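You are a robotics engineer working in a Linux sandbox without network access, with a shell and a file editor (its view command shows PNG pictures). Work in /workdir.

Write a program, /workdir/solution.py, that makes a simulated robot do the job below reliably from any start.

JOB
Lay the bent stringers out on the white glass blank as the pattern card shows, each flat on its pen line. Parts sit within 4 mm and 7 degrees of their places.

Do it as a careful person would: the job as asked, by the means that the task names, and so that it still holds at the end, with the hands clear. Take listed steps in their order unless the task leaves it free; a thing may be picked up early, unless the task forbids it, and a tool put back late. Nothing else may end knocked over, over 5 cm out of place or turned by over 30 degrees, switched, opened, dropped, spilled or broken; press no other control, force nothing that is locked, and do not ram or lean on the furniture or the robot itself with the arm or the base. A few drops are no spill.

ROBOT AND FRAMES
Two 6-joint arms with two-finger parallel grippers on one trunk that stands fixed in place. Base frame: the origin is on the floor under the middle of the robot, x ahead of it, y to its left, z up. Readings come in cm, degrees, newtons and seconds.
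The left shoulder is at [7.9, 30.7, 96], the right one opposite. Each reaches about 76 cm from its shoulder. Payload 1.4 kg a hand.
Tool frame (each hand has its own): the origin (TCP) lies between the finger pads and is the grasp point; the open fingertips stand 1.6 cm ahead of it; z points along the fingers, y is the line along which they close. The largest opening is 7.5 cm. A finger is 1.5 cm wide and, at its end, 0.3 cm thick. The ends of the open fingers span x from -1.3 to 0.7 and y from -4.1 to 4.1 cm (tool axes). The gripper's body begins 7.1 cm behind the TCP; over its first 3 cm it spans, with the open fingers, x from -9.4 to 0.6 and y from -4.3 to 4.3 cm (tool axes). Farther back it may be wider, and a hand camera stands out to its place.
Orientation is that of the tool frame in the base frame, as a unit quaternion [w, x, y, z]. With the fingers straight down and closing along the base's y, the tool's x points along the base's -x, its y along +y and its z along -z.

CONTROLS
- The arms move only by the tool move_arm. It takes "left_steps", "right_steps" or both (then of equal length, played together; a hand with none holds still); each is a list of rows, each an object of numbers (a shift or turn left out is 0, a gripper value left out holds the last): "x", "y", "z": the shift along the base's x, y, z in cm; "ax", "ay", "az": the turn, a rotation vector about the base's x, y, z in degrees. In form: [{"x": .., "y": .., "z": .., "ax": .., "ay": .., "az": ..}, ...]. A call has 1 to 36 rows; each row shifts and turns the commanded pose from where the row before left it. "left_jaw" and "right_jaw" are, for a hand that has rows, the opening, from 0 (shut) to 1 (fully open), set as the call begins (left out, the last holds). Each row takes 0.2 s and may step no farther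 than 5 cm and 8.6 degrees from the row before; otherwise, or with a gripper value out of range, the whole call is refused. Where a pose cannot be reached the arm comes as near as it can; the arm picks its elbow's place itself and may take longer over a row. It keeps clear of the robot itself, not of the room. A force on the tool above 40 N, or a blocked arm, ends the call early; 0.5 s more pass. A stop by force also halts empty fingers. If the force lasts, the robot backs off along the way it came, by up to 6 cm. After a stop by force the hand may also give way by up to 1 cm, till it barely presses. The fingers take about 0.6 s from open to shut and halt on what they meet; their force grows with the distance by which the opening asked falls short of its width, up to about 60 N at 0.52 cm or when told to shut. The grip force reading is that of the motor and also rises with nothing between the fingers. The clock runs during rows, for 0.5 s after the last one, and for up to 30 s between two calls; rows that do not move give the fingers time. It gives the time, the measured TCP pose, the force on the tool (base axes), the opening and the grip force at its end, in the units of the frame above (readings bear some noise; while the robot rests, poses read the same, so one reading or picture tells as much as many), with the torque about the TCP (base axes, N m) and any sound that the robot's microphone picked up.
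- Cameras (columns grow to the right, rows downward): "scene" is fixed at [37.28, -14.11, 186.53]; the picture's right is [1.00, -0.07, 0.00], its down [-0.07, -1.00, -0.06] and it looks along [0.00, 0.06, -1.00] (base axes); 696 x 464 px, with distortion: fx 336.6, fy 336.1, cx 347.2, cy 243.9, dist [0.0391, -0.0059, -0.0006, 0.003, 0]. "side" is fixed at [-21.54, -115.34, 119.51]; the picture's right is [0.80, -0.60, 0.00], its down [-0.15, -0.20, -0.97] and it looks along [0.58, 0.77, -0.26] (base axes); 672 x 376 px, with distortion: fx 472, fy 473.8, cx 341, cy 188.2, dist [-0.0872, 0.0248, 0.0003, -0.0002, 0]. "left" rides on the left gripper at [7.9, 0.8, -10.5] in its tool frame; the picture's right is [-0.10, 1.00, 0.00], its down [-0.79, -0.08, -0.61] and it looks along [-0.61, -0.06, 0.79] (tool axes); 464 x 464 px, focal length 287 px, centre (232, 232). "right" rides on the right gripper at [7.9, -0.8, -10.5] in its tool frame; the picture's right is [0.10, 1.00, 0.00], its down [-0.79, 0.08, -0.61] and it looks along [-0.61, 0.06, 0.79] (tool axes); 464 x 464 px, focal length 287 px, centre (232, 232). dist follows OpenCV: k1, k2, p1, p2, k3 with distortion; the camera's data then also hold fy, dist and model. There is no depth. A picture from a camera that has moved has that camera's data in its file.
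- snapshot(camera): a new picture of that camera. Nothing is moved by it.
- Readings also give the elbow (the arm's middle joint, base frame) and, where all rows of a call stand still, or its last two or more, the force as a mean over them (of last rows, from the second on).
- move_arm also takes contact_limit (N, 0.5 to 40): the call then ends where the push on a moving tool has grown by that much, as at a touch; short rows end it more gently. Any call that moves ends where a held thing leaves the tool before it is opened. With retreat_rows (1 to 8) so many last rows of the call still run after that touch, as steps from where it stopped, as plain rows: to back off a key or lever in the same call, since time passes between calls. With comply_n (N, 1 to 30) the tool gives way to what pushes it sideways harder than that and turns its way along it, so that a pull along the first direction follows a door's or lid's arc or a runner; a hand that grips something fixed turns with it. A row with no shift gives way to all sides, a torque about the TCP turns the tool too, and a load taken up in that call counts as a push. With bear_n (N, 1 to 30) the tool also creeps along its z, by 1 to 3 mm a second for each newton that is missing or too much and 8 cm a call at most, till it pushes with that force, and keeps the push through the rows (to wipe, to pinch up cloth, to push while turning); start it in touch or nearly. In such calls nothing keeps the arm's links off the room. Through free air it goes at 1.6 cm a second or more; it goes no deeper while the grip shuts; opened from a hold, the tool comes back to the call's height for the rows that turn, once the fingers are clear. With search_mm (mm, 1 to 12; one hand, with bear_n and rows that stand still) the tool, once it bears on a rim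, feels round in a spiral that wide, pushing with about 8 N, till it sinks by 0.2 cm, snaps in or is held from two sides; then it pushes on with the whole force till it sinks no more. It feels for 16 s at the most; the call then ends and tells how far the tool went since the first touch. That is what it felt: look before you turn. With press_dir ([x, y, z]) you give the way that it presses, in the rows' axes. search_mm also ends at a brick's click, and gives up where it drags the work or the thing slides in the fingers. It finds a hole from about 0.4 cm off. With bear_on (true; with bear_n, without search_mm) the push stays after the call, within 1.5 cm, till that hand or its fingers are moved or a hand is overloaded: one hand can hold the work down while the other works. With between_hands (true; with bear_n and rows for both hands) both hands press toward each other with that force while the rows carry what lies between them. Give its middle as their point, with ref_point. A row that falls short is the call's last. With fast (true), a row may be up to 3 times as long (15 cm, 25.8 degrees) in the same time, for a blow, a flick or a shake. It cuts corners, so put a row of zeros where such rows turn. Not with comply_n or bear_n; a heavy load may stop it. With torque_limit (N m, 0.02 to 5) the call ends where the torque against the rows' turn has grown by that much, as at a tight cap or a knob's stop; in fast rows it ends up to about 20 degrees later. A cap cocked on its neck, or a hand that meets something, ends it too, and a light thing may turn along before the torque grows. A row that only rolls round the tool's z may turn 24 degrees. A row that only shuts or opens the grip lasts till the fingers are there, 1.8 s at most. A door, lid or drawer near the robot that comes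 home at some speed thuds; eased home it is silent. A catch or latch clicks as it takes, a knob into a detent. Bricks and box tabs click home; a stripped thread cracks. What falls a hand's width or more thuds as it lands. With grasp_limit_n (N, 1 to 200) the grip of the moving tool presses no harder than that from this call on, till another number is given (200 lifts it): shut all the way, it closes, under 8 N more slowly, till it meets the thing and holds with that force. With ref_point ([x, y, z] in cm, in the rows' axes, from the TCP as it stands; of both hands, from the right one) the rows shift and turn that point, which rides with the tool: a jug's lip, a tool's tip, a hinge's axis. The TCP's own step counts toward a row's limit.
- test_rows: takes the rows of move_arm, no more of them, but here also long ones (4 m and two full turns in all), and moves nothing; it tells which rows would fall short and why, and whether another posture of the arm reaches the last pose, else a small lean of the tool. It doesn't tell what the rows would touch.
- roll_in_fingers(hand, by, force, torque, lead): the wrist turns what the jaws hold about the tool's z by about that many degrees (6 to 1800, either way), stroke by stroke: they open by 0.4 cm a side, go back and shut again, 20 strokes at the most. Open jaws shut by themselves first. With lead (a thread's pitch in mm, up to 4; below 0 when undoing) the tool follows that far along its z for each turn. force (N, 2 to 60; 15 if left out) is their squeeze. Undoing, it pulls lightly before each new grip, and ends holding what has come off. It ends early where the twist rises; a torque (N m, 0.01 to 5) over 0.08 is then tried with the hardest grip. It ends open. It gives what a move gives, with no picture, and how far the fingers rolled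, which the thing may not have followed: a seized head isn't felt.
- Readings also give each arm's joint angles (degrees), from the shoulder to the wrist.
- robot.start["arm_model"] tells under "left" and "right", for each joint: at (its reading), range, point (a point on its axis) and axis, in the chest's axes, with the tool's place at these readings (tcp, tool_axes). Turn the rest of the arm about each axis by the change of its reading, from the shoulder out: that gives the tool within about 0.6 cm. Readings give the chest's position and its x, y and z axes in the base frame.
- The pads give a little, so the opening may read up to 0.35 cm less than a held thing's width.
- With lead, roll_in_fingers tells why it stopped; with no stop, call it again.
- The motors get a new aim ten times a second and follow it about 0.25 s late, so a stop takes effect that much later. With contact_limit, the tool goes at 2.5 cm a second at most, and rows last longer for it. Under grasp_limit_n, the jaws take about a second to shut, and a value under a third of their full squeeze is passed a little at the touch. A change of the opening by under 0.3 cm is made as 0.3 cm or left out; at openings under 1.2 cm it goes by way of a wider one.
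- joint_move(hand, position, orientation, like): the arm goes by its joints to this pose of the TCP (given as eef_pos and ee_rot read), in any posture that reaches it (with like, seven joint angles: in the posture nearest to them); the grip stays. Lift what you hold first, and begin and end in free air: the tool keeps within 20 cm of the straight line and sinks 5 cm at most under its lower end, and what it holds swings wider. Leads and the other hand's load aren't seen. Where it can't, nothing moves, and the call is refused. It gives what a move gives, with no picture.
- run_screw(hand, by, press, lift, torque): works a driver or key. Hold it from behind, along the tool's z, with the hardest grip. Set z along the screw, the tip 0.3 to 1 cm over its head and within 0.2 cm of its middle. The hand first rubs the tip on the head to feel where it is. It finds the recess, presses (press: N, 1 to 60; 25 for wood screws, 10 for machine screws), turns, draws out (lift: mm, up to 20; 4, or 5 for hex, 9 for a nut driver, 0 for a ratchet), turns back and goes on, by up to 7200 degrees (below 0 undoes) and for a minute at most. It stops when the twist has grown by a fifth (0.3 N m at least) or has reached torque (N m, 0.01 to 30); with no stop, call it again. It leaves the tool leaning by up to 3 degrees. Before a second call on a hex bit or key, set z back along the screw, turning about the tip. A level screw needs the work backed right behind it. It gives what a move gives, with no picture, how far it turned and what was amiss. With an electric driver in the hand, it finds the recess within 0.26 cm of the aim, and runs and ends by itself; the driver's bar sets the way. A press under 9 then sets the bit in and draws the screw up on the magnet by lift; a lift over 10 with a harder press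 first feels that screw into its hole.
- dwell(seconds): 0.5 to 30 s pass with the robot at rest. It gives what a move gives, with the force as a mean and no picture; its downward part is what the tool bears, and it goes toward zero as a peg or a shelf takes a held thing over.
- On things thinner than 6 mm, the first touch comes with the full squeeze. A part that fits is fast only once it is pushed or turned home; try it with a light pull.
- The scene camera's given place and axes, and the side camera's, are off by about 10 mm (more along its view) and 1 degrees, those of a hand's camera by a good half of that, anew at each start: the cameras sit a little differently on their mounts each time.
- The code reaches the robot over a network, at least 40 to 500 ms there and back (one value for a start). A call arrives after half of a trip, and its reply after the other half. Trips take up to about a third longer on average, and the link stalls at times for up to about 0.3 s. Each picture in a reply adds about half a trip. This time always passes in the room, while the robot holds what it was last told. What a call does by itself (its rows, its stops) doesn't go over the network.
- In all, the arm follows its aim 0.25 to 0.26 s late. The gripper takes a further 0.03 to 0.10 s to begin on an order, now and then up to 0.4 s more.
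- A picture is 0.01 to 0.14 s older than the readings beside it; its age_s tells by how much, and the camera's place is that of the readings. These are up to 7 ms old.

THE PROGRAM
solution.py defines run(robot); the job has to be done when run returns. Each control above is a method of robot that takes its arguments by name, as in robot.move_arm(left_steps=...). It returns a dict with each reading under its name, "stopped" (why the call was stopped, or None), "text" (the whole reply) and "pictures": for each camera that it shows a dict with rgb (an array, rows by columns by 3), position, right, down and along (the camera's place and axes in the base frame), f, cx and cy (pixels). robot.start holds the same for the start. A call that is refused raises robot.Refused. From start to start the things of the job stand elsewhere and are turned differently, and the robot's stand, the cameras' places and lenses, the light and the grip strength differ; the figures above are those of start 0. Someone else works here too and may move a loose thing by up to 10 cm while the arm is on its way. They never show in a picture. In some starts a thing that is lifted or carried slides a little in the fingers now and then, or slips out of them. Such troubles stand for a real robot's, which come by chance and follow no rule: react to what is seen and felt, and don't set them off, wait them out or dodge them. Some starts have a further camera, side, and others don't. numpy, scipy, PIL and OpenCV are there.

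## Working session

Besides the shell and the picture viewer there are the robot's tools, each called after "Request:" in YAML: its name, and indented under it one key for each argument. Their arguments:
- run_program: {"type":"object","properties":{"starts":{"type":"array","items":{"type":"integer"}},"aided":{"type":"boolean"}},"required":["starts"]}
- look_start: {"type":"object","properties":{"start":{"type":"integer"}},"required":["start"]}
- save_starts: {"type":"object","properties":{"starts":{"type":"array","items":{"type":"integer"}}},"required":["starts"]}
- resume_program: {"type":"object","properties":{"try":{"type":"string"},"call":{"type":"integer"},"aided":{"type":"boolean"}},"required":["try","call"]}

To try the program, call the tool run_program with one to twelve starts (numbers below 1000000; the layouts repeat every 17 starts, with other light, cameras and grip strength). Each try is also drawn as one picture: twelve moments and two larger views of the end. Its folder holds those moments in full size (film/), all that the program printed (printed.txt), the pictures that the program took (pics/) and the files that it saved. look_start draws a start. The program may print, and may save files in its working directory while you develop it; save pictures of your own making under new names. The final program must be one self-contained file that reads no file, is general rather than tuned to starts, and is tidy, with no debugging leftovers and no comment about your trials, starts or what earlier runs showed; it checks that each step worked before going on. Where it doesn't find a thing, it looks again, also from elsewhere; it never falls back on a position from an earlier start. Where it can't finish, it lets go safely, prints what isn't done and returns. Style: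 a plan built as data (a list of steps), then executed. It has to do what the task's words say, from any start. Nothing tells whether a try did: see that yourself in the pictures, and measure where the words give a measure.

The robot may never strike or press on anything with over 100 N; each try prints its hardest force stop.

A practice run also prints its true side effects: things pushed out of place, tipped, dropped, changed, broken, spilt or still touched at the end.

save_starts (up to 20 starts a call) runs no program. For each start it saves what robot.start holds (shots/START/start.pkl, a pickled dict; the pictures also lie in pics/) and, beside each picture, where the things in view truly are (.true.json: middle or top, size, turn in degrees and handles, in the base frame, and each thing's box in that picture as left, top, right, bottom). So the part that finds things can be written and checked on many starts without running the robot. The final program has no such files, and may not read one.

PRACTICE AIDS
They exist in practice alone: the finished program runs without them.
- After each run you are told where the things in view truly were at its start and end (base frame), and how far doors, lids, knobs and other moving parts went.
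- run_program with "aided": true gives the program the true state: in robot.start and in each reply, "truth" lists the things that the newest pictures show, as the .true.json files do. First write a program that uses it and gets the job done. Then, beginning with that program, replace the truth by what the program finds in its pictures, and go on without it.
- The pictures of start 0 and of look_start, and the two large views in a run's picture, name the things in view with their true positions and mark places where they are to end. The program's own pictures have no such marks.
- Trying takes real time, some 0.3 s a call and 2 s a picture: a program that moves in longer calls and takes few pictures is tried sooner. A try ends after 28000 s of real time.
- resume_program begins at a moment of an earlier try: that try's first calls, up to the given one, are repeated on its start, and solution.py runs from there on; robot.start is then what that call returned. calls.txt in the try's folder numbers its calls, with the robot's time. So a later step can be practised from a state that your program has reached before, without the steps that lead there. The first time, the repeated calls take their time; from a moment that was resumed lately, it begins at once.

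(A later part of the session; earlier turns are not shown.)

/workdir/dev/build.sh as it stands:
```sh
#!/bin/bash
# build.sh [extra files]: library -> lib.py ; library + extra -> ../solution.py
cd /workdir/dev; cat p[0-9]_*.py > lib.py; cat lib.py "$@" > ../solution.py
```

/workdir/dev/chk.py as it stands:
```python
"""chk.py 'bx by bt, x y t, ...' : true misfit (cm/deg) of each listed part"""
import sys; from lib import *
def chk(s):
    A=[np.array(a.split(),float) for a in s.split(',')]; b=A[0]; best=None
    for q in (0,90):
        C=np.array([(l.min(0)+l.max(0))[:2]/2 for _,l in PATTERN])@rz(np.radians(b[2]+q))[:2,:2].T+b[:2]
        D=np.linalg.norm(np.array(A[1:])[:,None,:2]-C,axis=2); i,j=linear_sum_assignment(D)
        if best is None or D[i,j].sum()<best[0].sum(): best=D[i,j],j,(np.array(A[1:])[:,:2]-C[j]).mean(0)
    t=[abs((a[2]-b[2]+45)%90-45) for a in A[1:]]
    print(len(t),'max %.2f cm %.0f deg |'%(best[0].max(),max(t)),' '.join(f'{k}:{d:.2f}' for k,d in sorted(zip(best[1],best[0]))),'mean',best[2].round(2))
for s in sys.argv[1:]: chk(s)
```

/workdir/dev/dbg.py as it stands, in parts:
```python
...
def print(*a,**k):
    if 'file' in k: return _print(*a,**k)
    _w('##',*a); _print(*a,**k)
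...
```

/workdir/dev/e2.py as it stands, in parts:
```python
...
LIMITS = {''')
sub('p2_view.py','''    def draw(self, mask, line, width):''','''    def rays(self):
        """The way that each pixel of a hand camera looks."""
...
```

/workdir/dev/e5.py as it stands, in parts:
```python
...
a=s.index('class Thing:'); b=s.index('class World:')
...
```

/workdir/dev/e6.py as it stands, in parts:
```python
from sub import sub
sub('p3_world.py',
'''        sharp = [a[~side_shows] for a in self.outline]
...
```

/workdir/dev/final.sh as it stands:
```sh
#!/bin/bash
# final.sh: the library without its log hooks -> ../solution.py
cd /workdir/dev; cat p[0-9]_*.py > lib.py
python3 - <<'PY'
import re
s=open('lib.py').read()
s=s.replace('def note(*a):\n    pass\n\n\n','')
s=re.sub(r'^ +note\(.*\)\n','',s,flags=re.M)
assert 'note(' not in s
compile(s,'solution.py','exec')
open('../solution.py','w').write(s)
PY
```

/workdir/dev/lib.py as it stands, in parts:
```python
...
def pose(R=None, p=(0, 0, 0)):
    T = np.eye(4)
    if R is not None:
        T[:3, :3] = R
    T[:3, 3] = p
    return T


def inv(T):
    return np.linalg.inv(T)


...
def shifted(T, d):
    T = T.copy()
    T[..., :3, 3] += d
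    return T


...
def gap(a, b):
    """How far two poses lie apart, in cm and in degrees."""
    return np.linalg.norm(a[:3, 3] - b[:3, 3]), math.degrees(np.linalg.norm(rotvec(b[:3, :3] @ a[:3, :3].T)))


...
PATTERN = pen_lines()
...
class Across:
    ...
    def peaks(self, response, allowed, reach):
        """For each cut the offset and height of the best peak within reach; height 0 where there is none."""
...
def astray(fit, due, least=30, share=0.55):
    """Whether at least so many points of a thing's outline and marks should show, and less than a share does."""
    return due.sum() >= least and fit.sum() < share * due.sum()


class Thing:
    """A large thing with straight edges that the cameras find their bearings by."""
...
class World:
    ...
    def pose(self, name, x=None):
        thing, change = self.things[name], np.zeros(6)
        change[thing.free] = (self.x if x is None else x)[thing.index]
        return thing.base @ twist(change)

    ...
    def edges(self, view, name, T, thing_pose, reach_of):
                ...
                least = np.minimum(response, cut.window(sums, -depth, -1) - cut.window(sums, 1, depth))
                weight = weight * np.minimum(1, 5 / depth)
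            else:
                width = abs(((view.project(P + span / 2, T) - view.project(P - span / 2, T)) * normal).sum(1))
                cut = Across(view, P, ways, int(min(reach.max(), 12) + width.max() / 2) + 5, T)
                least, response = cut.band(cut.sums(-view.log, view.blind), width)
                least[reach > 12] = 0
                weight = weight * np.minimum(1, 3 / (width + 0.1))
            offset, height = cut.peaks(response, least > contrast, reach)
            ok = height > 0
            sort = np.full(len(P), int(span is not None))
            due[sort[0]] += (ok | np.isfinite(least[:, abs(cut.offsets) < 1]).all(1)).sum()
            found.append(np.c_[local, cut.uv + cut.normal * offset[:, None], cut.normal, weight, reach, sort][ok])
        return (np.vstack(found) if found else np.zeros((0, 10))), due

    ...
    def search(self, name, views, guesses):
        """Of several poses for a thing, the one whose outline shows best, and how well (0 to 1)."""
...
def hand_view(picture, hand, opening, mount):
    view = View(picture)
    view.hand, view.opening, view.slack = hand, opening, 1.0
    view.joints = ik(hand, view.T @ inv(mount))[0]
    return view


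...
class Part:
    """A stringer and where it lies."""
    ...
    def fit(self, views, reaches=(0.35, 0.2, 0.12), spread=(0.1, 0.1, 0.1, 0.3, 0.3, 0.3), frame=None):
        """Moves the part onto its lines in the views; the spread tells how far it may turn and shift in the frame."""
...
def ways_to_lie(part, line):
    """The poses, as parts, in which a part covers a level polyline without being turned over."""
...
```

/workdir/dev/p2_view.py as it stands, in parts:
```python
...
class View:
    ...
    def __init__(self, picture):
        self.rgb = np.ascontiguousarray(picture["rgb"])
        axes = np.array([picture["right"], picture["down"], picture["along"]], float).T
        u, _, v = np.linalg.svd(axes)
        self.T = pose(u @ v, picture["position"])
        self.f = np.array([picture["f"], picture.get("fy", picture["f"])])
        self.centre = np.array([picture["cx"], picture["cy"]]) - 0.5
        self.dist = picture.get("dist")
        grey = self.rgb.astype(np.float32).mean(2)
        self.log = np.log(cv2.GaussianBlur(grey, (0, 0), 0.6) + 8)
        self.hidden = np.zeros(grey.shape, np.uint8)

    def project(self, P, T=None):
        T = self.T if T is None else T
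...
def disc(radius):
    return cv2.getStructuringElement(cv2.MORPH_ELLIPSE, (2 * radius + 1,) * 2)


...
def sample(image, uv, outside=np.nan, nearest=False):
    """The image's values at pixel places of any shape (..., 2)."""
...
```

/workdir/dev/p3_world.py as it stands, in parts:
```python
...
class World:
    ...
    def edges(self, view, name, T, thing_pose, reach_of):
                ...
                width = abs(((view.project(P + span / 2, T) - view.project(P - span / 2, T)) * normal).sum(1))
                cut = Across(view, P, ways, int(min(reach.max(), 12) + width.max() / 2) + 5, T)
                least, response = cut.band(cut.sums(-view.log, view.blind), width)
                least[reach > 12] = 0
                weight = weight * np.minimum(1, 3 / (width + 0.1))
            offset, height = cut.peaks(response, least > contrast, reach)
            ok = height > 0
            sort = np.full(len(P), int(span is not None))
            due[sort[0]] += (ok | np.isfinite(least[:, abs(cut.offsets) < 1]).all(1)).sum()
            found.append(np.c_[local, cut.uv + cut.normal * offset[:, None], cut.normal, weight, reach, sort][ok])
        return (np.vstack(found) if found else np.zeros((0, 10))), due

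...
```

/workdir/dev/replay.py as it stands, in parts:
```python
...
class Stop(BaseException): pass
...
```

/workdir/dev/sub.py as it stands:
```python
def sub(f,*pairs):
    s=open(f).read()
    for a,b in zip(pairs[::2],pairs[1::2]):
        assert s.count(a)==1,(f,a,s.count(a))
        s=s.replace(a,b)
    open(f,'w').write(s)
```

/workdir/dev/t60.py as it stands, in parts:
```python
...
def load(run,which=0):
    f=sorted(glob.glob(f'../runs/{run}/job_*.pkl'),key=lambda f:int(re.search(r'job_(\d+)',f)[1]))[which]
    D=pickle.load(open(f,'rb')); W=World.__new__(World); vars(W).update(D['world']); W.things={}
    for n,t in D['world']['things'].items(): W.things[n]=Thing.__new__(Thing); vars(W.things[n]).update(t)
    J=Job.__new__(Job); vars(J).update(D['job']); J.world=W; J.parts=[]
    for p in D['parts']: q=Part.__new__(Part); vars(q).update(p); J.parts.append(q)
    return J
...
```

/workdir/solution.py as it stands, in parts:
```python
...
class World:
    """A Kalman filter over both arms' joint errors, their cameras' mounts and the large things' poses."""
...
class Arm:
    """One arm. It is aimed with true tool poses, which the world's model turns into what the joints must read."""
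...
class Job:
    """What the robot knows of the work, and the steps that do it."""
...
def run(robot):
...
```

```bash
cd /workdir/runs; python3 - <<'E'
import cv2,numpy as np,glob
im=cv2.imread('032_start77/pics/097_right.png'); a=im[120:300,300:400].reshape(-1,3); print(np.percentile(a,[1,10,50,90],axis=0))
for r in sorted(glob.glob('03[12]_start*')+glob.glob('02[89]_start*')):
    out=[]
    for h in ('left','right'):
        F=sorted(glob.glob(f'{r}/pics/*_{h}.png'))[18::3]; fr=[];mx=[]
        for f in F:
            g=cv2.imread(f).astype(np.float32).mean(2); w=g>200
            if w.mean()>.25: fr.append((g[w]>252).mean()); mx.append(np.percentile(g,95))
        out.append(f"{h} clip {np.median(fr) if fr else -1:.2f} max {max(fr) if fr else -1:.2f} p95 {np.median(mx) if mx else -1:.0f}")
    print(r,*out)
E
```

```text
[[253. 253. 253.]
 [254. 254. 254.]
 [255. 255. 255.]
 [255. 255. 255.]]
028_start51 left clip -1.00 max -1.00 p95 -1 right clip -1.00 max -1.00 p95 -1
028_start52 left clip 0.02 max 0.02 p95 232 right clip -1.00 max -1.00 p95 -1
028_start53 left clip -1.00 max -1.00 p95 -1 right clip 0.11 max 0.11 p95 239
028_start54 left clip -1.00 max -1.00 p95 -1 right clip -1.00 max -1.00 p95 -1
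028_start55 left clip 0.00 max 0.28 p95 242 right clip 0.00 max 0.00 p95 224
028_start56 left clip -1.00 max -1.00 p95 -1 right clip -1.00 max -1.00 p95 -1
028_start57 left clip 0.00 max 0.07 p95 223 right clip 0.06 max 0.25 p95 246
028_start58 left clip 0.01 max 0.10 p95 232 right clip -1.00 max -1.00 p95 -1
029_start59 left clip -1.00 max -1.00 p95 -1 right clip -1.00 max -1.00 p95 -1
029_start60 left clip -1.00 max -1.00 p95 -1 right clip 0.16 max 0.16 p95 249
029_start61 left clip 0.16 max 0.33 p95 244 right clip -1.00 max -1.00 p95 -1
029_start62 left clip -1.00 max -1.00 p95 -1 right clip 0.00 max 0.19 p95 232
029_start63 left clip 0.01 max 0.01 p95 242 right clip 0.05 max 0.08 p95 231
029_start64 left clip 0.01 max 0.01 p95 237 right clip -1.00 max -1.00 p95 -1
029_start65 left clip -1.00 max -1.00 p95 -1 right clip 0.10 max 0.10 p95 229
029_start66 left clip 0.00 max 0.00 p95 223 right clip -1.00 max -1.00 p95 -1
029_start67 left clip 0.03 max 0.29 p95 245 right clip 0.00 max 0.00 p95 239
031_start68 left clip 0.06 max 0.10 p95 241 right clip 0.43 max 0.58 p95 255
031_start69 left clip 0.02 max 0.30 p95 234 right clip 0.08 max 0.20 p95 247
031_start70 left clip 0.03 max 0.12 p95 240 right clip 0.00 max 0.01 p95 229
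031_start71 left clip -1.00 max -1.00 p95 -1 right clip -1.00 max -1.00 p95 -1
031_start72 left clip -1.00 max -1.00 p95 -1 right clip 0.00 max 0.00 p95 235
031_start73 left clip 0.00 max 0.04 p95 224 right clip 0.00 max 0.09 p95 232
032_start74 left clip 0.00 max 0.06 p95 226 right clip 0.05 max 0.14 p95 243
032_start75 left clip 0.06 max 0.08 p95 240 right clip -1.00 max -1.00 p95 -1
032_start76 left clip 0.12 max 0.36 p95 253 right clip 0.09 max 0.47 p95 248
032_start77 left clip 0.06 max 0.38 p95 248 right clip 0.78 max 0.89 p95 255
032_start78 left clip 0.06 max 0.09 p95 237 right clip -1.00 max -1.00 p95 -1
032_start79 left clip -1.00 max -1.00 p95 -1 right clip 0.06 max 0.06 p95 221
```

```bash
cd /workdir/dev; mkdir -p bak/c6; cp p[0-9]_*.py bak/c6/; grep -n "self.log = np.log\|due\[sort" p*.py
python3 - <<'E'
from sub import sub
sub('p2_view.py',"        self.hidden = np.zeros(grey.shape, np.uint8)\n","        self.hidden = np.zeros(grey.shape, np.uint8)\n        self.glare = cv2.dilate((grey > 252).astype(np.uint8), disc(2))\n")
sub('p3_world.py',"""            due[sort[0]] += (ok | np.isfinite(least[:, abs(cut.offsets) < 1]).all(1)).sum()
""","""            washed_out = (sort == 1) & (sample(view.glare, cut.uv, 0, True) > 0)
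            due[sort[0]] += (ok | np.isfinite(least[:, abs(cut.offsets) < 1]).all(1) & ~washed_out).sum()
""")
E
./build.sh dbg.py; cat inject.py; python3 -m py_compile ../solution.py && echo ok
```

```text
p2_view.py:18:        self.log = np.log(cv2.GaussianBlur(grey, (0, 0), 0.6) + 8)
p3_world.py:194:            due[sort[0]] += (ok | np.isfinite(least[:, abs(cut.offsets) < 1]).all(1)).sum()


# ---- development: beliefs are spoilt as if someone had moved things
_adv=Job.advance; _place=Job.place; _K=[0,set()]
def _once(k):
    if len(_JOB[0].laid())>=k and k not in _K[1]: _K[1].add(k); return True
def _move_thing(job,name,dx,dy,turn):
    T=job.world.pose(name); D=shifted(pose(None,T[:3,3])@pose(rz(np.radians(turn)))@pose(None,-T[:3,3]),(dx,dy,0))
    t=job.world.things[name]; t.base=D@t.base; job.follow_things()
    if name=='blank': job.home=job.blank; job.unseen=apply(D,job.unseen)
    _w('INJECT',name,dx,dy,turn); return D
def advance(job):
    rng=np.random.default_rng(int(job.home[0,3]*10)+len(_K[1]))
    if _once(1):
        p=job.next_move().part; R=Relief(job.world)
        for _ in range(500):
            a=rng.uniform(0,6.3); T=shifted(p.T,(9.5*np.cos(a),9.5*np.sin(a),0)); q=Part(p.kind,pose(rz(a),T[:3,3])@pose(rx(0 if p.T[2,2]>0 else np.pi)))
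            h=R.height(q.points())
            if h.max()<77 and q.points()[:,0].min()>24 and min(q.distance(o) for o in job.parts)>1: break
        _w('INJECT part',p.kind,p.T[:3,3],'->',q.T[:3,3]); p.T=raised(q.T,h.max()+ROD-q.T[2,3])
    elif _once(6):
        name='left' if rng.random()<.5 else 'right'; _move_thing(job,name,-3,SIDE[name]*7,8)
    elif _once(10):
        for p in job.loose():
            for t in job.free_lines():
                g=ways_to_lie(p,job.line(t))
                if g and not job.pinned(p) and 'x' not in _K[1]: _K[1].add('x'); _w('INJECT laid',p.kind,p.T[:3,3]); p.T=g[0].T
    return _adv(job)
def place(job,arm,move,grip,pinch):
    if move.goal.target is not None and _once(3):
        D=_move_thing(job,'blank',-6,4 if job.home[1,3]<-6 else -4,12); move.goal.T=D@move.goal.T
    return _place(job,arm,move,grip,pinch)
Job.advance=advance; Job.place=place
ok
```

```bash
cd /workdir/dev; ./build.sh dbg.py inject.py; python3 -m py_compile ../solution.py && echo ok
```

```text
ok
```

Request:
run_program:
  starts: [77,68]

```text
start 77: the program ran to its end; ended at 2072 s after 1168 calls; force stops 1, the hardest at 40 N; side effects: none; picture: runs/033_start77/film.png
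truly, at the start (base frame, cm): white glass blank middle [38.9, -17.0, 74.6], turned 1.0 degrees; long corner stringer middle [55.8, 21.1, 74.9], turned -33.0 degrees; long corner stringer middle [45.9, -15.8, 75.1], turned -74.0 degrees; long corner stringer middle [50.6, 18.5, 75.8], turned -56.0 degrees; hook stringer middle [34.4, 10.0, 75.8], turned -101.0 degrees; hook stringer middle [42.3, 8.4, 75.8], turned -101.0 degrees; short corner stringer middle [51.9, -15.1, 74.3], turned 60.0 degrees; short corner stringer middle [52.7, -12.4, 74.3], turned 5.0 degrees; short corner stringer middle [47.0, -3.7, 74.3], turned 26.0 degrees; short corner stringer middle [53.0, -36.7, 75.8], turned -43.0 degrees; square loop stringer middle [33.5, -32.6, 74.6], turned -149.0 degrees; square loop stringer middle [41.8, -31.3, 74.8], turned 127.0 degrees; zigzag stringer middle [49.1, -48.4, 75.8], turned -88.0 degrees; zigzag stringer middle [53.9, -48.3, 75.8], turned -88.0 degrees; ribbed cooling slab middle [41.5, 15.6, 74.8], turned -101.0 degrees; ribbed cooling slab middle [45.5, -43.5, 74.8], turned -88.0 degrees
truly, at the end (base frame, cm): white glass blank middle [39.0, -17.8, 74.5], turned 0.0 degrees; long corner stringer middle [46.1, -10.8, 74.9], turned 0.0 degrees; long corner stringer middle [31.9, -24.9, 74.9], turned -91.0 degrees; long corner stringer middle [45.9, -24.8, 74.9], turned -90.0 degrees; long corner stringer middle [32.0, -10.7, 74.9], turned 90.0 degrees; hook stringer middle [39.7, -16.7, 74.9], turned 90.0 degrees; hook stringer middle [38.1, -18.6, 74.9], turned -90.0 degrees; short corner stringer middle [30.8, -25.9, 74.9], turned 179.0 degrees; short corner stringer middle [47.1, -25.9, 74.9], turned 0.0 degrees; short corner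 stringer middle [30.9, -9.7, 74.9], turned 90.0 degrees; short corner stringer middle [47.3, -9.5, 74.9], turned 0.0 degrees; square loop stringer middle [39.0, -9.8, 74.9], turned 90.0 degrees; square loop stringer middle [38.9, -25.8, 74.9], turned -90.0 degrees; zigzag stringer middle [31.9, -17.8, 74.9], turned 179.0 degrees; zigzag stringer middle [46.2, -17.9, 74.9], turned 0.0 degrees; yellow pane middle [29.0, 67.5, 80.2], turned -180.0 degrees
Trouble: the blank is not where it was
Trouble: the blank is not where it was
Trouble: the black stringer is not where it was
Trouble: the left slab is not where it was
Trouble: matmul: Input operand 1 has a mismatch in its core dimension 0, with gufunc signature (n?,k),(k,m?)->(n?,m?) (size 5 is different from 3)
Trouble: the arm stopped: stopped in row 1 (left hand): the force on the tool passed its limit at 40 N (the readings are from after the stop); the commanded pose is now the measured one
Trouble: the blank is not where it was

start 68: the program ran to its end; ended at 1022 s after 530 calls; force stops 0; side effects: none; picture: runs/033_start68/film.png
truly, at the start (base frame, cm): white glass blank middle [46.6, -11.2, 74.5], turned 168.0 degrees; long corner stringer middle [40.3, 14.1, 75.8], turned 152.0 degrees; long corner stringer middle [36.9, 15.8, 75.3], turned 2.0 degrees; long corner stringer middle [65.5, 16.4, 74.1], turned -91.0 degrees; long corner stringer middle [54.9, 21.6, 75.8], turned -40.0 degrees; hook stringer middle [41.8, 8.9, 75.8], turned -85.0 degrees; hook stringer middle [49.7, 9.5, 75.8], turned -85.0 degrees; short corner stringer middle [53.4, -39.0, 75.9], turned 149.0 degrees; short corner stringer middle [50.1, -46.2, 75.1], turned -160.0 degrees; short corner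 stringer middle [52.3, -46.4, 75.6], turned -117.0 degrees; short corner stringer middle [56.8, -40.2, 75.8], turned -62.0 degrees; square loop stringer middle [53.8, -22.9, 74.9], turned 54.0 degrees; square loop stringer middle [49.1, -37.6, 75.8], turned 134.0 degrees; zigzag stringer middle [49.4, -50.0, 75.8], turned -107.0 degrees; zigzag stringer middle [53.9, -51.4, 75.8], turned -107.0 degrees; matchbox middle [43.0, 55.0, 74.9], turned -20.0 degrees
truly, at the end (base frame, cm): white glass blank middle [46.6, -11.2, 74.5], turned 168.0 degrees; long corner stringer middle [41.2, -3.0, 74.9], turned 78.0 degrees; long corner stringer middle [52.0, -19.4, 74.9], turned -101.0 degrees; long corner stringer middle [38.3, -16.8, 74.9], turned 168.0 degrees; long corner stringer middle [55.0, -5.8, 74.9], turned -12.0 degrees; hook stringer middle [45.6, -11.8, 74.9], turned -102.0 degrees; hook stringer middle [47.5, -10.5, 74.9], turned 78.0 degrees; short corner stringer middle [52.9, -20.9, 74.9], turned -102.0 degrees; short corner stringer middle [56.4, -4.7, 74.9], turned -12.0 degrees; short corner stringer middle [36.9, -17.6, 74.9], turned 168.0 degrees; short corner stringer middle [40.2, -1.5, 74.9], turned 78.0 degrees; square loop stringer middle [48.3, -3.3, 74.9], turned 78.0 degrees; square loop stringer middle [44.9, -18.9, 74.9], turned -103.0 degrees; zigzag stringer middle [39.6, -9.8, 74.9], turned 168.0 degrees; zigzag stringer middle [53.7, -12.6, 74.9], turned -12.0 degrees; yellow pane middle [34.0, 67.5, 80.2], turned -180.0 degrees
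Trouble: the blank is not where it was
Trouble: the black stringer is not where it was
Trouble: the red stringer is not where it was
Trouble: the right slab is not where it was
Trouble: the fingers do not hold the red stringer; they are 0.85 cm apart
```

```bash
cd /workdir/dev; export OMP_NUM_THREADS=1 OPENBLAS_NUM_THREADS=1; ./final.sh; diff ../solution.py bak/final_031.py
python3 chk.py "39.0 -17.8 0,46.1 -10.8 0,31.9 -24.9 -91,45.9 -24.8 -90,32.0 -10.7 90,39.7 -16.7 90,38.1 -18.6 -90,30.8 -25.9 179,47.1 -25.9 0,30.9 -9.7 90,47.3 -9.5 0,39.0 -9.8 90,38.9 -25.8 -90,31.9 -17.8 179,46.2 -17.9 0" "46.6 -11.2 168,41.2 -3.0 78,52.0 -19.4 -101,38.3 -16.8 168,55.0 -5.8 -12,45.6 -11.8 -102,47.5 -10.5 78,52.9 -20.9 -102,56.4 -4.7 -12,36.9 -17.6 168,40.2 -1.5 78,48.3 -3.3 78,44.9 -18.9 -103,39.6 -9.8 168,53.7 -12.6 -12"
for r in 033_start77 033_start68; do echo == $r; grep -B4 -A2 "##\|INJECT" ../runs/$r/debug.txt | cut -c1-200; done
```

```text
256d255
<         self.glare = cv2.dilate((grey > 252).astype(np.uint8), disc(2))
586,587c585
<             washed_out = (sort == 1) & (sample(view.glare, cut.uv, 0, True) > 0)
<             due[sort[0]] += (ok | np.isfinite(least[:, abs(cut.offsets) < 1]).all(1) & ~washed_out).sum()
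---
>             due[sort[0]] += (ok | np.isfinite(least[:, abs(cut.offsets) < 1]).all(1)).sum()
14 max 0.22 cm 1 deg | 0:0.10 1:0.14 2:0.10 3:0.14 4:0.14 5:0.10 6:0.10 7:0.14 8:0.10 9:0.14 10:0.10 11:0.14 12:0.22 13:0.10 mean [-0.01  0.03]
14 max 0.22 cm 1 deg | 0:0.21 1:0.09 2:0.10 3:0.03 4:0.10 5:0.20 6:0.10 7:0.09 8:0.22 9:0.07 10:0.11 11:0.03 12:0.12 13:0.11 mean [0.01 0.01]
== 033_start77
[64] STEP lay the stringers out
[67] PICK v0 black [ 46.7 -14.5  75.1] ->4 right cost 0.3 open 1.7 pr True z [ 0.01  0.   -1.  ] share 0.98 moved 0.03 0.3 t=134
[73]   shut w 0.20 off [-0.02  0.1   0.21] F [1. 1. 5.]
[77]    weak blank [10 10]/[35 11] slack 3 mv 0.0
[77] ## Trouble: the blank is not where it was
[93] find blank [ 38.6  -17.05  75.07] 0.8470052416211025
[93] PARTS 12 6 bla[ 33.  -22.9  75.1]1.00
--
[102]   shut w 0.20 off [ 0.07 -0.14  0.14] F [ 1. -2.  6.]
[106]   hover v8 share 0.96 off [-0.03  0.11  2.22] ang 1.0 grip [ 0.08 -2.28  1.52] n [-0.01 -0.    1.  ] F [-0.  0.  2.] sl 1 [32 42]/[37 43]
[109]   hover v9 share 0.97 off [-0.09  0.07  0.12] ang 0.2 grip [ 0.09 -2.29  1.51] n [-0.01 -0.    1.  ] F [-3.  0.  1.] sl 1 [33 63]/[33 63]
[114]   laid v10 share 0.98 [0.1  0.19] 1
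[114] INJECT part orange [34.14 11.   75.88] -> [35.14 20.44 75.88]
[116] PICK v11 orange [41.9  9.3 75.8] ->9 right cost 1.1 open 1.7 pr False z [ 0.07  0.36 -0.93] share 0.97 moved 0.15 0.7 t=210
[125]   shut w 0.20 off [ 0.14 -0.07  0.14] F [ 5.  5. -1.]
--
[160]   hover v19 share 0.95 off [-0.06 -0.02 -0.01] ang 0.2 grip [ 0.73 -1.46  1.35] n [ 0.33 -0.    0.94] F [-4. -0.  1.] sl 1 [25 56]/[30 56]
[165]   laid v20 share 0.97 [0.04 0.13] 3
[167] PICK v21 green [ 33.4 -32.7  74.8] ->11 right cost 1.3 open 1.7 pr True z [-0.01 -0.01 -1.  ] share 0.98 moved 0.08 0.7 t=272
[172]   shut w 0.20 off [ 0.02  0.17 -0.12] F [-2.  0.  8.]
[174] INJECT blank -6 4 12
[176]    weak blank [0 5]/[23 66] slack 1 mv 0.0
[176] ## Trouble: the blank is not where it was
[192] find blank [ 38.95 -17.35  75.06] 0.8448395394227409
[192] PARTS 13 6 gre[ 34.1 -21.1  75.4]0.98 ora[ 50.5 -18.3  75.9]0.74
--
[284]   hover v45 share 0.96 off [-0.26  0.1   1.82] ang 2.4 grip [ 1.45 -2.11  1.54] n [-0.02  0.01  1.  ] F [-0.  0.  1.] sl 1 [32 55]/[32 55]
[289]   hover v46 share 0.96 off [ 0.13  0.16 -0.14] ang 2.2 grip [ 1.38 -2.08  1.62] n [-0.02  0.06  1.  ] F [ 0. -0.  0.] sl 1 [23 44]/[23 45]
[293]   hover v47 share 0.96 off [0.04 0.01 0.09] ang 1.1 grip [ 1.41 -2.08  1.62] n [-0.03  0.04  1.  ] F [-1. -1.  0.] sl 1 [23 46]/[23 46]
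[298]   laid v48 share 0.97 [0.09 0.47] 6
[298] INJECT left -3 7 8
[300] PICK v49 red [ 51.9 -36.7  75.8] ->1 right cost 1.3 open 1.2 pr True z [ 0.12 -0.11 -0.99] share 0.97 moved 0.04 0.5 t=466
[305]   shut w 0.20 off [ 0.01 -0.33  0.17] F [-7.  1.  4.]
--
[318]   hover v52 share 0.96 off [ 0.1   0.05 -0.07] ang 0.6 grip [2.09 1.47 1.24] n [ 0.19 -0.01  0.98] F [-2.  0. -2.] sl 1 [24 48]/[24 48]
[323]   laid v53 share 0.97 [0.09 0.18] 7
[326]    weak left [0 0]/[40 24] slack 1 mv 0.0
[326] PICK v54 black [45.6 27.  75.8] ->2 left cost 2.1 open 1.2 pr True z [-0.13 -0.12 -0.98] share 0.04 moved 0.26 0.3 t=506
[326] ## Trouble: the black stringer is not where it was
[334]    weak left [12 11]/[39 77] slack 1 mv 4.2
[334]    weak left [35 19]/[62 84] slack 1 mv 4.3
[334]    weak left [0 0]/[41 57] slack 1 mv 0.0
[334]    weak left [17 19]/[41 57] slack 1 mv 4.1
[334] ## Trouble: the left slab is not where it was
[346] find left [41.39 15.79 75.  ] 0.839682128571017
[346] PARTS 13 6 bla[48.9 18.9 75.9]0.96 ora[34.2 11.  75.8]1.00
--
[423]   hover v74 share 0.96 off [-0.7  -0.11  2.41] ang 2.4 grip [ 1.89  2.25 -0.21] n [-0.65 -0.03 -0.76] F [-0.  0.  1.] sl 1 [21 51]/[24 52]
[428]   hover v75 share 0.97 off [ 0.1  -0.14 -0.02] ang 0.6 grip [ 1.89  2.25 -0.21] n [-0.65 -0.03 -0.76] F [-4.  6.  1.] sl 1 [19 13]/[22 14]
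[431]   hover v76 share 0.97 off [ 0.03 -0.05  0.09] ang 0.2 grip [ 1.9   2.25 -0.22] n [-0.65 -0.03 -0.76] F [-2.  4.  2.] sl 1 [18 12]/[22 14]
[436]   laid v77 share 0.98 [0.16 1.01] 10
[436] ## Trouble: matmul: Input operand 1 has a mismatch in its core dimension 0, with gufunc signature (n?,k),(k,m?)->(n?,m?) (size 5 is different from 3)
[436] STEP look closely at stringers that are left
[445] PARTS 13 4 
--
[558]   hover v106 share 0.95 off [0.23 0.06 0.07] ang 0.6 grip [0.18 1.43 1.47] n [0.31 0.06 0.95] F [ 0. -7.  9.] sl 1 [27  0]/[27  0]
[562]   hover v107 share 0.95 off [0.14 0.1  0.11] ang 0.9 grip [0.24 1.44 1.42] n [0.3  0.08 0.95] F [ 3.  1. 11.] sl 1 [26  0]/[26  0]
[567]   laid v108 share 0.97 [0.67 4.52] 12
[570] PICK v109 red [46.6 -4.8 74.2] ->3 left cost 2.0 open 1.7 pr True z [ 0.07 -0.15 -0.99] share 0.97 moved 0.11 0.6 t=1078
[575] ## Trouble: the arm stopped: stopped in row 1 (left hand): the force on the tool passed its limit at 40 N (the readings are from after the stop); the commanded pose is now the measured one
[586] PARTS 14 4 red[46.3 -5.1 74.3]0.56
[588] PICK v114 blue [ 53.6 -48.2  75.9] ->13 right cost 3.7 open 1.7 pr True z [ 0.39 -0.29 -0.88] share 0.97 moved 0.07 0.4 t=1103
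--
[705] CHECK 12 0:0.18/1 1:0.12/0 2:0.14/0 3:0.12/0 4:0.16/0 6:0.06/0 7:0.06/0 8:0.08/0 9:0.13/0 10:0.08/1 11:0.14/0 12:0.15/1
[708] PICK v139 red [ 30.6 -25.   75.1] ->5 right cost 0.9 open 1.7 pr True z [ 0.16 -0.01 -0.99] share 0.97 moved 0.13 0.3 t=1590
[714]   shut w 0.20 off [-0.04  0.06  0.04] F [-0.  1.  4.]
[718]    weak blank [18  1]/[38  6] slack 1 mv 0.1
[718] ## Trouble: the blank is not where it was
[734] find blank [ 38.9  -18.15  74.95] 0.8331651737869068
[734]    weak blank [55  0]/[58  0] slack 1 mv 0.4
== 033_start68
[72]   shut w 0.20 off [-0.08  0.09  0.17] F [3. 1. 5.]
[76]   hover v1 share 0.97 off [-0.03  0.14  2.33] ang 1.4 grip [ 0.28 -1.39  1.48] n [-0.2   0.01 -0.98] F [-1. -0.  1.] sl 1 [32 99]/[ 33 101]
[79]   hover v2 share 0.97 off [-0.06 -0.05 -0.08] ang 1.1 grip [ 0.27 -1.38  1.51] n [-0.22  0.   -0.98] F [-5. -2.  1.] sl 1 [27 90]/[27 91]
[84]   laid v3 share 0.98 [0.03 0.19] 1
[84] INJECT part black [41.86 14.64 75.84] -> [46.59 22.87 75.84]
[86] PICK v4 orange [41.3  9.8 75.9] ->9 right cost 1.1 open 1.7 pr False z [-0.03  0.34 -0.94] share 0.97 moved 0.06 0.2 t=158
[94]   shut w 0.20 off [-0.19 -0.16 -0.09] F [-6. -5.  1.]
--
[128]   hover v11 share 0.97 off [-0.07  0.09 -0.09] ang 1.6 grip [ 0.26 -1.37  1.41] n [-0.11  0.08 -0.99] F [2. 0. 0.] sl 1 [ 38 115]/[ 38 119]
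[133]   laid v12 share 0.98 [0.22 0.59] 3
[135] PICK v13 black [35.9 14.7 75. ] ->6 right cost 1.5 open 1.7 pr True z [ 0.36  0.01 -0.93] share 0.98 moved 0.03 0.2 t=235
[140]   shut w 0.20 off [-0.08  0.34  0.03] F [1. 4. 8.]
[142] INJECT blank -6 4 12
[144]    weak blank [0 3]/[36 82] slack 1 mv 0.0
[144] ## Trouble: the blank is not where it was
[160] find blank [ 46.52 -11.44  74.86] 0.8710875117893898
[160] PARTS 14 6 bla[ 46.1 -13.2  75.1]0.73
--
[177]   hover v22 share 0.97 off [ 0.17  0.03 -0.02] ang 1.5 grip [ 0.37 -2.26  1.35] n [ 0.21 -0.01  0.98] F [ 3.  1. -0.] sl 1 [34 80]/[34 80]
[181]   hover v23 share 0.91 off [-0.12  0.1   0.04] ang 0.8 grip [ 0.38 -2.26  1.33] n [ 0.2  -0.03  0.98] F [-5. -0.  2.] sl 1 [35 67]/[35 67]
[186]   laid v24 share 0.98 [0.09 0.6 ] 4
[189] PICK v25 black [46.8 23.2 75.8] ->2 left cost 1.5 open 1.2 pr False z [ 0.15 -0.09 -0.98] share 0.01 moved 0.42 7.7 t=321
[189] ## Trouble: the black stringer is not where it was
[197] PARTS 15 4 bla[41.9 14.7 75.9]0.90 ora[55.7 14.1 76. ]0.48
[199] PICK v30 black [41.8 14.6 75.9] ->2 left cost 0.9 open 1.7 pr True z [ 0.08  0.17 -0.98] share 0.97 moved 0.14 0.6 t=338
--
[228]   hover v35 share 0.96 off [-0.16 -0.21  2.48] ang 1.9 grip [ 2.18 -1.49  0.88] n [-0.37 -0.05 -0.93] F [ 0. -0.  2.] sl 1 [28 41]/[28 41]
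[233]   hover v36 share 0.96 off [0.23 0.11 0.08] ang 1.4 grip [ 2.16 -1.46  0.81] n [-0.39 -0.03 -0.92] F [-2. -0.  2.] sl 1 [26 31]/[26 31]
[237]   hover v37 share 0.96 off [ 0.06  0.04 -0.05] ang 0.4 grip [ 2.16 -1.45  0.8 ] n [-0.39 -0.03 -0.92] F [8. 4. 1.] sl 1 [28 32]/[28 32]
[242]   laid v38 share 0.97 [0.19 0.42] 6
[242] INJECT right -3 -7 8
[244]    weak right [20  7]/[44 57] slack 1 mv 0.9
[244] PICK v39 red [ 49.  -51.8  75.5] ->5 right cost 0.6 open 1.7 pr True z [-0.03 -0.09 -1.  ] share 0.00 moved 0.00 0.0 t=414
[244] ## Trouble: the red stringer is not where it was
[252]    weak right [29  1]/[51 60] slack 1 mv 1.0
[252]    weak right [32  9]/[42 57] slack 1 mv 0.8
[252]    weak right [16  5]/[49 30] slack 1 mv 0.9
[252]    weak right [32  2]/[47 58] slack 1 mv 1.0
[252] ## Trouble: the right slab is not where it was
[264] find right [ 47.13 -44.38  75.  ] 0.8124947327720207
[264]    weak right [28 47]/[29 53] slack 1 mv 0.5
--
[336]   shut w 0.20 off [-0.11 -0.04  0.05] F [-0.  1.  1.]
[340]   hover v60 share 0.96 off [-0.2   0.    2.33] ang 0.5 grip [-0.8  -2.24  1.88] n [-0.19  0.29  0.94] F [-2.  2.  2.] sl 1 [30 38]/[31 38]
[345]   hover v61 share 0.97 off [ 0.11  0.04 -0.06] ang 0.4 grip [-0.81 -2.24  1.88] n [-0.19  0.29  0.94] F [ 1. -0.  1.] sl 1 [25 19]/[25 19]
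[350]   laid v62 share 0.98 [0.05 0.12] 10
[350] INJECT laid orange [55.66 14.09 76.02]
[359] PARTS 14 4 
[362] PICK v67 black [64.4 17.7 74.1] ->4 left cost 5.1 open 1.7 pr True z [ 0.66 -0.02 -0.76] share 0.95 moved 0.11 1.4 t=602
--
[375]   hover v69 share 0.97 off [ 0.05 -0.    0.05] ang 0.4 grip [ 0.43 -2.27  1.5 ] n [-0.65  0.01 -0.76] F [-3.  2.  1.] sl 1 [28 12]/[28 12]
[380]   laid v70 share 0.98 [0.15 0.35] 11
[383] PICK v71 red [ 54.3 -38.9  75.9] ->7 right cost 3.8 open 1.7 pr False z [ 0.16 -0.1  -0.98] share 0.97 moved 0.07 0.8 t=634
[391]   shut w 0.85 off [0.09 0.02 0.14] F [ 7. -2.  0.]
[391] ## Trouble: the fingers do not hold the red stringer; they are 0.85 cm apart
[396] PICK v72 orange [49.3 10.5 75.8] ->None left cost 5.2 open 1.7 pr False z [ 0.01 -0.17 -0.99] share 0.97 moved 0.03 0.1 t=650
[404]   shut w 0.20 off [ 0.17 -0.01 -0.05] F [ 5. -1. -0.]
```

```bash
cd /workdir/dev; export OMP_NUM_THREADS=1 OPENBLAS_NUM_THREADS=1; grep -n "ways_to_lie(\|misfit(" ../solution.py; sed -n '/^def blank_at/,/^def card_at/p' ../solution.py
python3 - <<'E'
from lib import *
try: ways_to_lie(Part('blue',np.eye(4)),PATTERN[0][1])
except Exception as e: print('zigzag v corner:',e)
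try: ways_to_lie(Part('red',np.eye(4)),PATTERN[13][1])
except Exception as e: print('corner v zigzag:',e)
import pickle,glob,os
st,R=pickle.load(open('../runs/033_start77/replies.pkl','rb'))
pics=sorted((f for f in glob.glob('../runs/033_start77/pics/*.png') if not os.path.basename(f).startswith('000')),key=lambda f:int(os.path.basename(f).split('_')[0]))
snaps=[i+1 for i,r in enumerate(R) if r[0]=='snapshot']; d=dict(zip(snaps,pics)); print(d[77],d[718])
cv2.imwrite('m77.png',np.hstack([cv2.resize(cv2.imread(d[k]),None,fx=1.5,fy=1.5) for k in (77,718)]))
E
```

```text
1521:def ways_to_lie(part, line):
1531:def misfit(part, line):
1539:    return min(map(apart, ways_to_lie(part, line)), key=lambda g: g[0] + g[1] / 15, default=(np.inf, np.inf))
1759:                and np.all(np.less(misfit(part, self.line(target)), limits[target]))}
1920:            goals = [goal for goal in ways_to_lie(grasps.part, self.line(target))
1964:                                   - 4 * (misfit(part, self.line(t))[0] < 1.5)
def blank_at(T, spread=1.0, pen=True):
    thing = Thing(T, list(range(6)), [0.012, 0.012, 0.04 * spread, 2 * spread, 2 * spread, 0.15],
                  rectangle(BLANK_TOP, BLANK_TOP), 0.3)
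    thing.pen = PEN if pen else None
    return thing


def slab_at(T, ribs=(), spread=1.0):
    thing = Thing(T, PLANAR, [0.04 * spread, 2 * spread, 2 * spread], rectangle(*SLAB_HALF), 0.3)
    thing.ribs = list(ribs)
    return thing


def mat_at(T):
    return Thing(T, PLANAR, [0.02, 0.4, 0.4], rectangle(MAT_HALF, MAT_HALF), 0.1)


def card_at(T):
zigzag v corner: matmul: Input operand 1 has a mismatch in its core dimension 0, with gufunc signature (n?,k),(k,m?)->(n?,m?) (size 5 is different from 3)
corner v zigzag: matmul: Input operand 1 has a mismatch in its core dimension 0, with gufunc signature (n?,k),(k,m?)->(n?,m?) (size 3 is different from 5)
../runs/033_start77/pics/097_right.png ../runs/033_start77/pics/774_right.png
```

View /workdir/dev/m77.png

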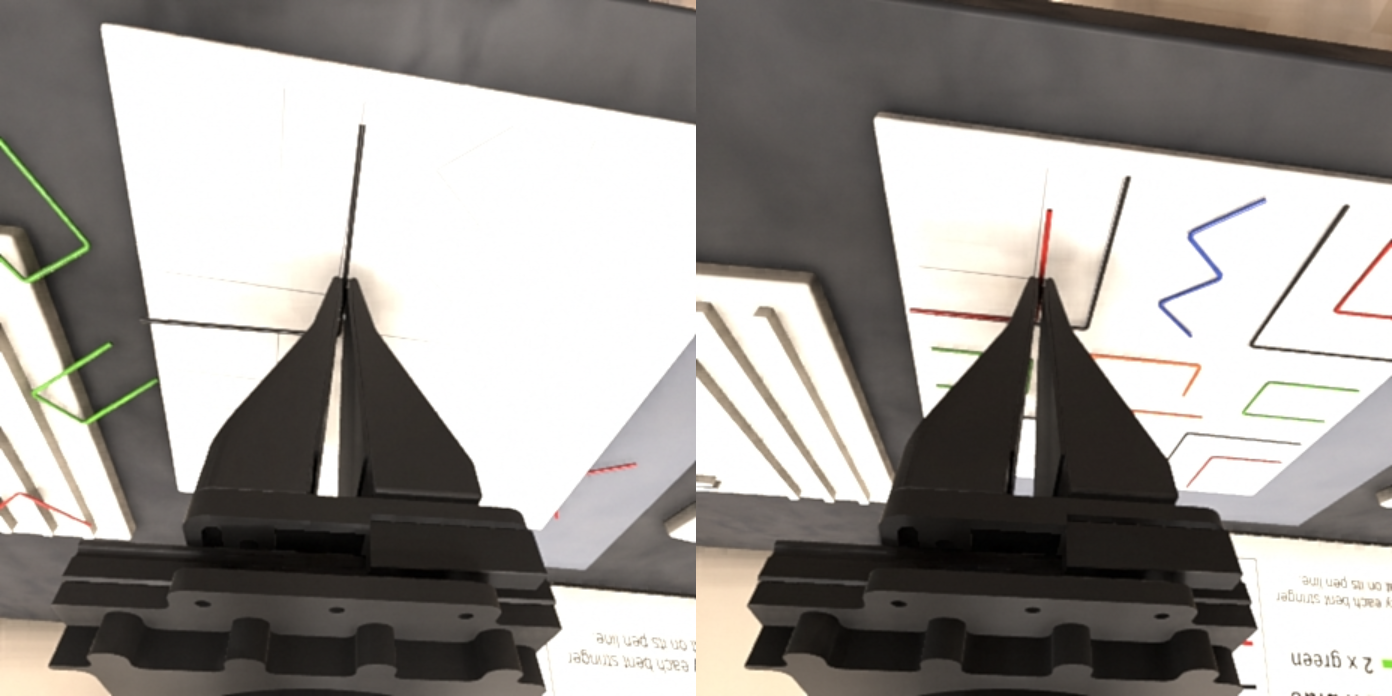

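```bash
cd /workdir/dev; export OMP_NUM_THREADS=1 OPENBLAS_NUM_THREADS=1
cat > g1.py <<'E'
"""g1.py RUN... : replays runs and dumps the inputs of every Job.locate"""
import sys,os,pickle,numpy as np,cv2,copy,glob
from multiprocessing import Pool
from replay import Stop,load
class Robot:
    class Refused(Exception): pass
    def __init__(s,run):
        s.start,s.R=pickle.load(open(run+'/replies.pkl','rb')); s.n=0
        s.pics=sorted((f for f in glob.glob(run+'/pics/*.png') if not os.path.basename(f).startswith('000')),key=lambda f:int(os.path.basename(f).split('_')[0]))
    def __getattr__(s,k):
        def f(**o):
            if s.n>=len(s.R) or s.R[s.n][0]!=k: raise Stop(f'{s.n} {k}')
            r=copy.deepcopy(s.R[s.n][2]); s.n+=1
            if k=='snapshot':
                fl=s.pics.pop(0); p=r['pictures'][o['camera']]; s.pic={**p,'rgb':fl,'call':s.n}; p['rgb']=cv2.imread(fl)[...,::-1].copy()
            return r
        return f
def job(name):
    cv2.setNumThreads(1); run='/workdir/runs/'+name; os.makedirs('/tmp/rp/'+name,exist_ok=True); os.chdir('/tmp/rp/'+name); sys.stdout=open('out.txt','w')
    m=load(run+'/solution.py'); rb=Robot(run); ev=[]; pic,loc=m.Arm.picture,m.World.locate
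    def picture(self):
        v=pic(self); v.src=dict(pic=rb.pic,hand=v.hand,opening=v.opening); return v
    def locate(self,view,trials,rods=()):
        if trials is not m.TRIALS: return loc(self,view,trials,rods)
        w={k:copy.deepcopy({n:vars(t) for n,t in v.items()} if k=='things' else dict.fromkeys(v) if k=='tips' else v) for k,v in vars(self).items()}
        fix=loc(self,view,trials,rods); ev.append(dict(view.src,world=w,rods=rods,T=view.T,fit=fix.fit,n=rb.n)); return fix
    m.Arm.picture,m.World.locate=picture,locate
    try: m.run(rb); res='end'
    except Stop as e: res=f'stop {e}'
    pickle.dump(ev,open('/tmp/rp/'+name+'.g','wb')); sys.stdout=sys.__stdout__
    return f'{name} {res} of {len(rb.R)}, {len(ev)} events'
if __name__=='__main__':
    with Pool(2,maxtasksperchild=1) as p:
        for s in p.imap(job,sys.argv[1:]): print(s,flush=True)
E
time timeout 570 python3 g1.py 033_start77 033_start68
```

```text
033_start77 end of 1168, 338 events
033_start68 end of 530, 133 events
real	3m45.348s
user	5m41.826s
sys	0m2.314s
```

```bash
cd /workdir/dev; export OMP_NUM_THREADS=1 OPENBLAS_NUM_THREADS=1
cp lib.py lib_a.py
python3 - <<'E'
from sub import sub
sub('p3_world.py',"""            offset, height = cut.peaks(response, least > contrast, reach)
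""","""            glare = sample(view.glare, cut.uv, 0, True) > 0
            offset, height = cut.peaks(response, least > contrast * (1 - 0.6 * glare[:, None]), reach)
""","""            washed_out = (sort == 1) & (sample(view.glare, cut.uv, 0, True) > 0)
""","""            washed_out = glare & (sort == 1)
""")
E
./final.sh
cat > g2.py <<'E'
import sys,pickle,copy,importlib,numpy as np,cv2
from multiprocessing import Pool
np.set_printoptions(precision=2,suppress=True,linewidth=200)
def world(m,w):
    W=m.World.__new__(m.World); w=copy.deepcopy(w); th={}
    for n,d in w['things'].items(): th[n]=m.Thing.__new__(m.Thing); th[n].__dict__=d
    W.__dict__={**w,'things':th}; return W
def job(a):
    run,lib=a; m=importlib.import_module(lib); cv2.setNumThreads(1); ev=pickle.load(open(f'/tmp/rp/{run}.g','rb')); out=[]; rng=np.random.default_rng(0)
    for i,e in enumerate(ev):
        if e['hand']!='right': continue
        res=[]
        for shift in ((0,1) if e['opening']<.5 else (0,)):
            W=world(m,e['world']); p=dict(e['pic']); p['rgb']=cv2.imread(p['rgb'])[...,::-1].copy(); v=m.hand_view(p,e['hand'],e['opening'],W.nominal[e['hand']])
            rods=e['rods']
            if shift:
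                an,d=rng.uniform(0,6.3),rng.uniform(3,10); s=d*np.array([np.cos(an),np.sin(an),0]); W.things['blank'].base=m.shifted(W.things['blank'].base,s); rods=[r+s for r in rods]
            f=W.locate(v,m.TRIALS,rods); res.append((f.fit['blank'],bool(m.astray(*f.fit['blank'])),v.T,m.inv(v.T)@W.pose('blank',f.x),f.count/max(f.due,1)))
        out.append((e['n'],e['opening']<.5,res))
    return out
if __name__=='__main__':
  for run in sys.argv[1:]:
    with Pool(2) as p: A,B=p.map(job,[(run,'lib_a'),(run,'lib')],1)
    import lib
    for nm,X in (('a',A),('new',B)):
        print(run,nm,len(X),'alarms',[(n,h) for n,h,r in X if r[0][1]],'detected',sum(r[1][1] for n,h,r in X if h),'of',sum(h for n,h,r in X),'share',np.mean([r[0][4] for n,h,r in X]).round(3))
    d=[(lib.gap(a[2][0][3],b[2][0][3])[0],a[0]) for a,b in zip(A,B)]; print(np.percentile([x for x,_ in d],[50,90,99]),[(round(x,2),n) for x,n in sorted(d)[-5:]])
    print([(b[0],b[2][1][0]) for b in B if b[1] and not b[2][1][1]])
E
time timeout 575 python3 g2.py 033_start77 033_start68
```

```text
033_start77 a 219 alarms [(77, True), (176, True), (718, True), (820, False)] detected 38 of 76 share 0.863
033_start77 new 219 alarms [(176, True)] detected 31 of 76 share 0.881
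[0.   0.02 0.19] [(np.float64(0.11), 77), (np.float64(0.17), 718), (np.float64(0.19), 496), (np.float64(0.21), 496), (np.float64(0.71), 820)]
[(77, (array([37,  9]), array([40, 33]))), (106, (array([37, 49]), array([37, 49]))), (150, (array([30, 32]), array([30, 32]))), (205, (array([34, 92]), array([35, 93]))), (208, (array([0, 0]), array([19,  2]))), (216, (array([ 3, 30]), array([22, 32]))), (220, (array([0, 0]), array([18,  0]))), (318, (array([0, 2]), array([18,  3]))), (359, (array([41, 62]), array([42, 62]))), (384, (array([25, 17]), array([37, 37]))), (550, (array([0, 0]), array([13,  0]))), (554, (array([11,  0]), array([25,  0]))), (558, (array([0, 0]), array([19,  0]))), (562, (array([22,  0]), array([22,  0]))), (597, (array([0, 0]), array([0, 3]))), (602, (array([0, 0]), array([14,  0]))), (606, (array([12,  0]), array([16,  0]))), (610, (array([0, 0]), array([0, 0]))), (614, (array([14,  0]), array([28,  0]))), (750, (array([0, 0]), array([19,  0]))), (754, (array([0, 0]), array([23,  0]))), (833, (array([2, 0]), array([15,  1]))), (836, (array([0, 0]), array([7, 6]))), (853, (array([0, 0]), array([18,  0]))), (858, (array([0, 0]), array([10,  0]))), (900, (array([15,  0]), array([28,  0]))), (904, (array([25,  0]), array([34,  0]))), (920, (array([18,  0]), array([26,  3]))), (925, (array([9, 0]), array([23,  0]))), (942, (array([22,  2]), array([32, 11]))), (945, (array([27,  0]), array([27,  0]))), (965, (array([22,  0]), array([28,  0]))), (981, (array([33, 10]), array([33, 11]))), (986, (array([0, 0]), array([28,  0]))), (1003, (array([22,  0]), array([32,  4]))), (1011, (array([0, 0]), array([27,  0]))), (1030, (array([20,  0]), array([31,  0]))), (1051, (array([0, 0]), array([28,  0]))), (1067, (array([1, 0]), array([24,  1]))), (1070, (array([16,  0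]), array([24,  0]))), (1100, (array([0, 0]), array([25,  2]))), (1105, (array([24,  0]), array([31,  0]))), (1109, (array([0, 0]), array([3, 0]))), (1144, (array([11,  0]), array([25,  0]))), (1148, (array([14,  0]), array([26,  0])))]
033_start68 a 100 alarms [(144, True)] detected 19 of 31 share 0.894
033_start68 new 100 alarms [(144, True)] detected 19 of 31 share 0.893
[0.   0.   0.05] [(np.float64(0.01), 160), (np.float64(0.01), 252), (np.float64(0.01), 447), (np.float64(0.05), 135), (np.float64(0.05), 447)]
[(76, (array([33, 88]), array([ 33, 104]))), (79, (array([26, 38]), array([26, 86]))), (125, (array([ 38, 112]), array([ 39, 115]))), (128, (array([ 38, 113]), array([ 38, 118]))), (228, (array([0, 0]), array([13,  0]))), (233, (array([2, 0]), array([17,  0]))), (284, (array([0, 8]), array([15, 10]))), (458, (array([30,  0]), array([42,  0]))), (467, (array([31,  0]), array([51,  0]))), (486, (array([0, 0]), array([12,  0]))), (507, (array([26,  0]), array([26,  0]))), (510, (array([1, 0]), array([28,  0])))]
real	2m2.227s
user	3m52.749s
sys	0m3.393s
```

```bash
cd /workdir/runs; python3 - <<'E'
import re,glob,numpy as np
A=[]
for f in sorted(glob.glob('02[6789]_*/debug.txt')+glob.glob('03[03]_*/debug.txt')):
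    for l in open(f):
        m=re.search(r'hover.* sl \S+ \[\s*(\d+)\s+(\d+)\]/\[\s*(\d+)\s+(\d+)\]',l)
        if m: a=list(map(int,m.groups())); A.append((a[0]+a[1],a[2]+a[3],f[:11],l[:6]))
print(len(A)); L=[a for a in A if 8<=a[1]<30]; print(len(L),sorted(L,key=lambda a:a[0]/a[1])[:8])
E
grep -n "astray(" /workdir/dev/p*_*.py
```

```text
1568
111 [(3, 14, '033_start77', '[631] '), (5, 12, '027_start36', '[690] '), (5, 12, '033_start77', '[634] '), (8, 19, '026_start43', '[485] '), (9, 20, '026_start43', '[497] '), (14, 29, '030_start13', '[467] '), (10, 20, '026_start43', '[493] '), (12, 24, '027_start36', '[662] ')]
/workdir/dev/p3_world.py:33:def astray(fit, due, least=30, share=0.55):
/workdir/dev/p3_world.py:269:            doubted = [name for name in MOVABLE if astray(*best.fit[name], 50 if name in SIDE else 20, 0.7)]
/workdir/dev/p7_job.py:139:        if not any(astray(*fix.fit[name], 60, 0.5) for name in MOVABLE):
/workdir/dev/p7_job.py:148:        if at_blank and astray(fit, due):
/workdir/dev/p7_job.py:184:            if fits and name not in self.just_sought and astray(*np.sum([fit[name] for fit in fits], 0), 100):
```

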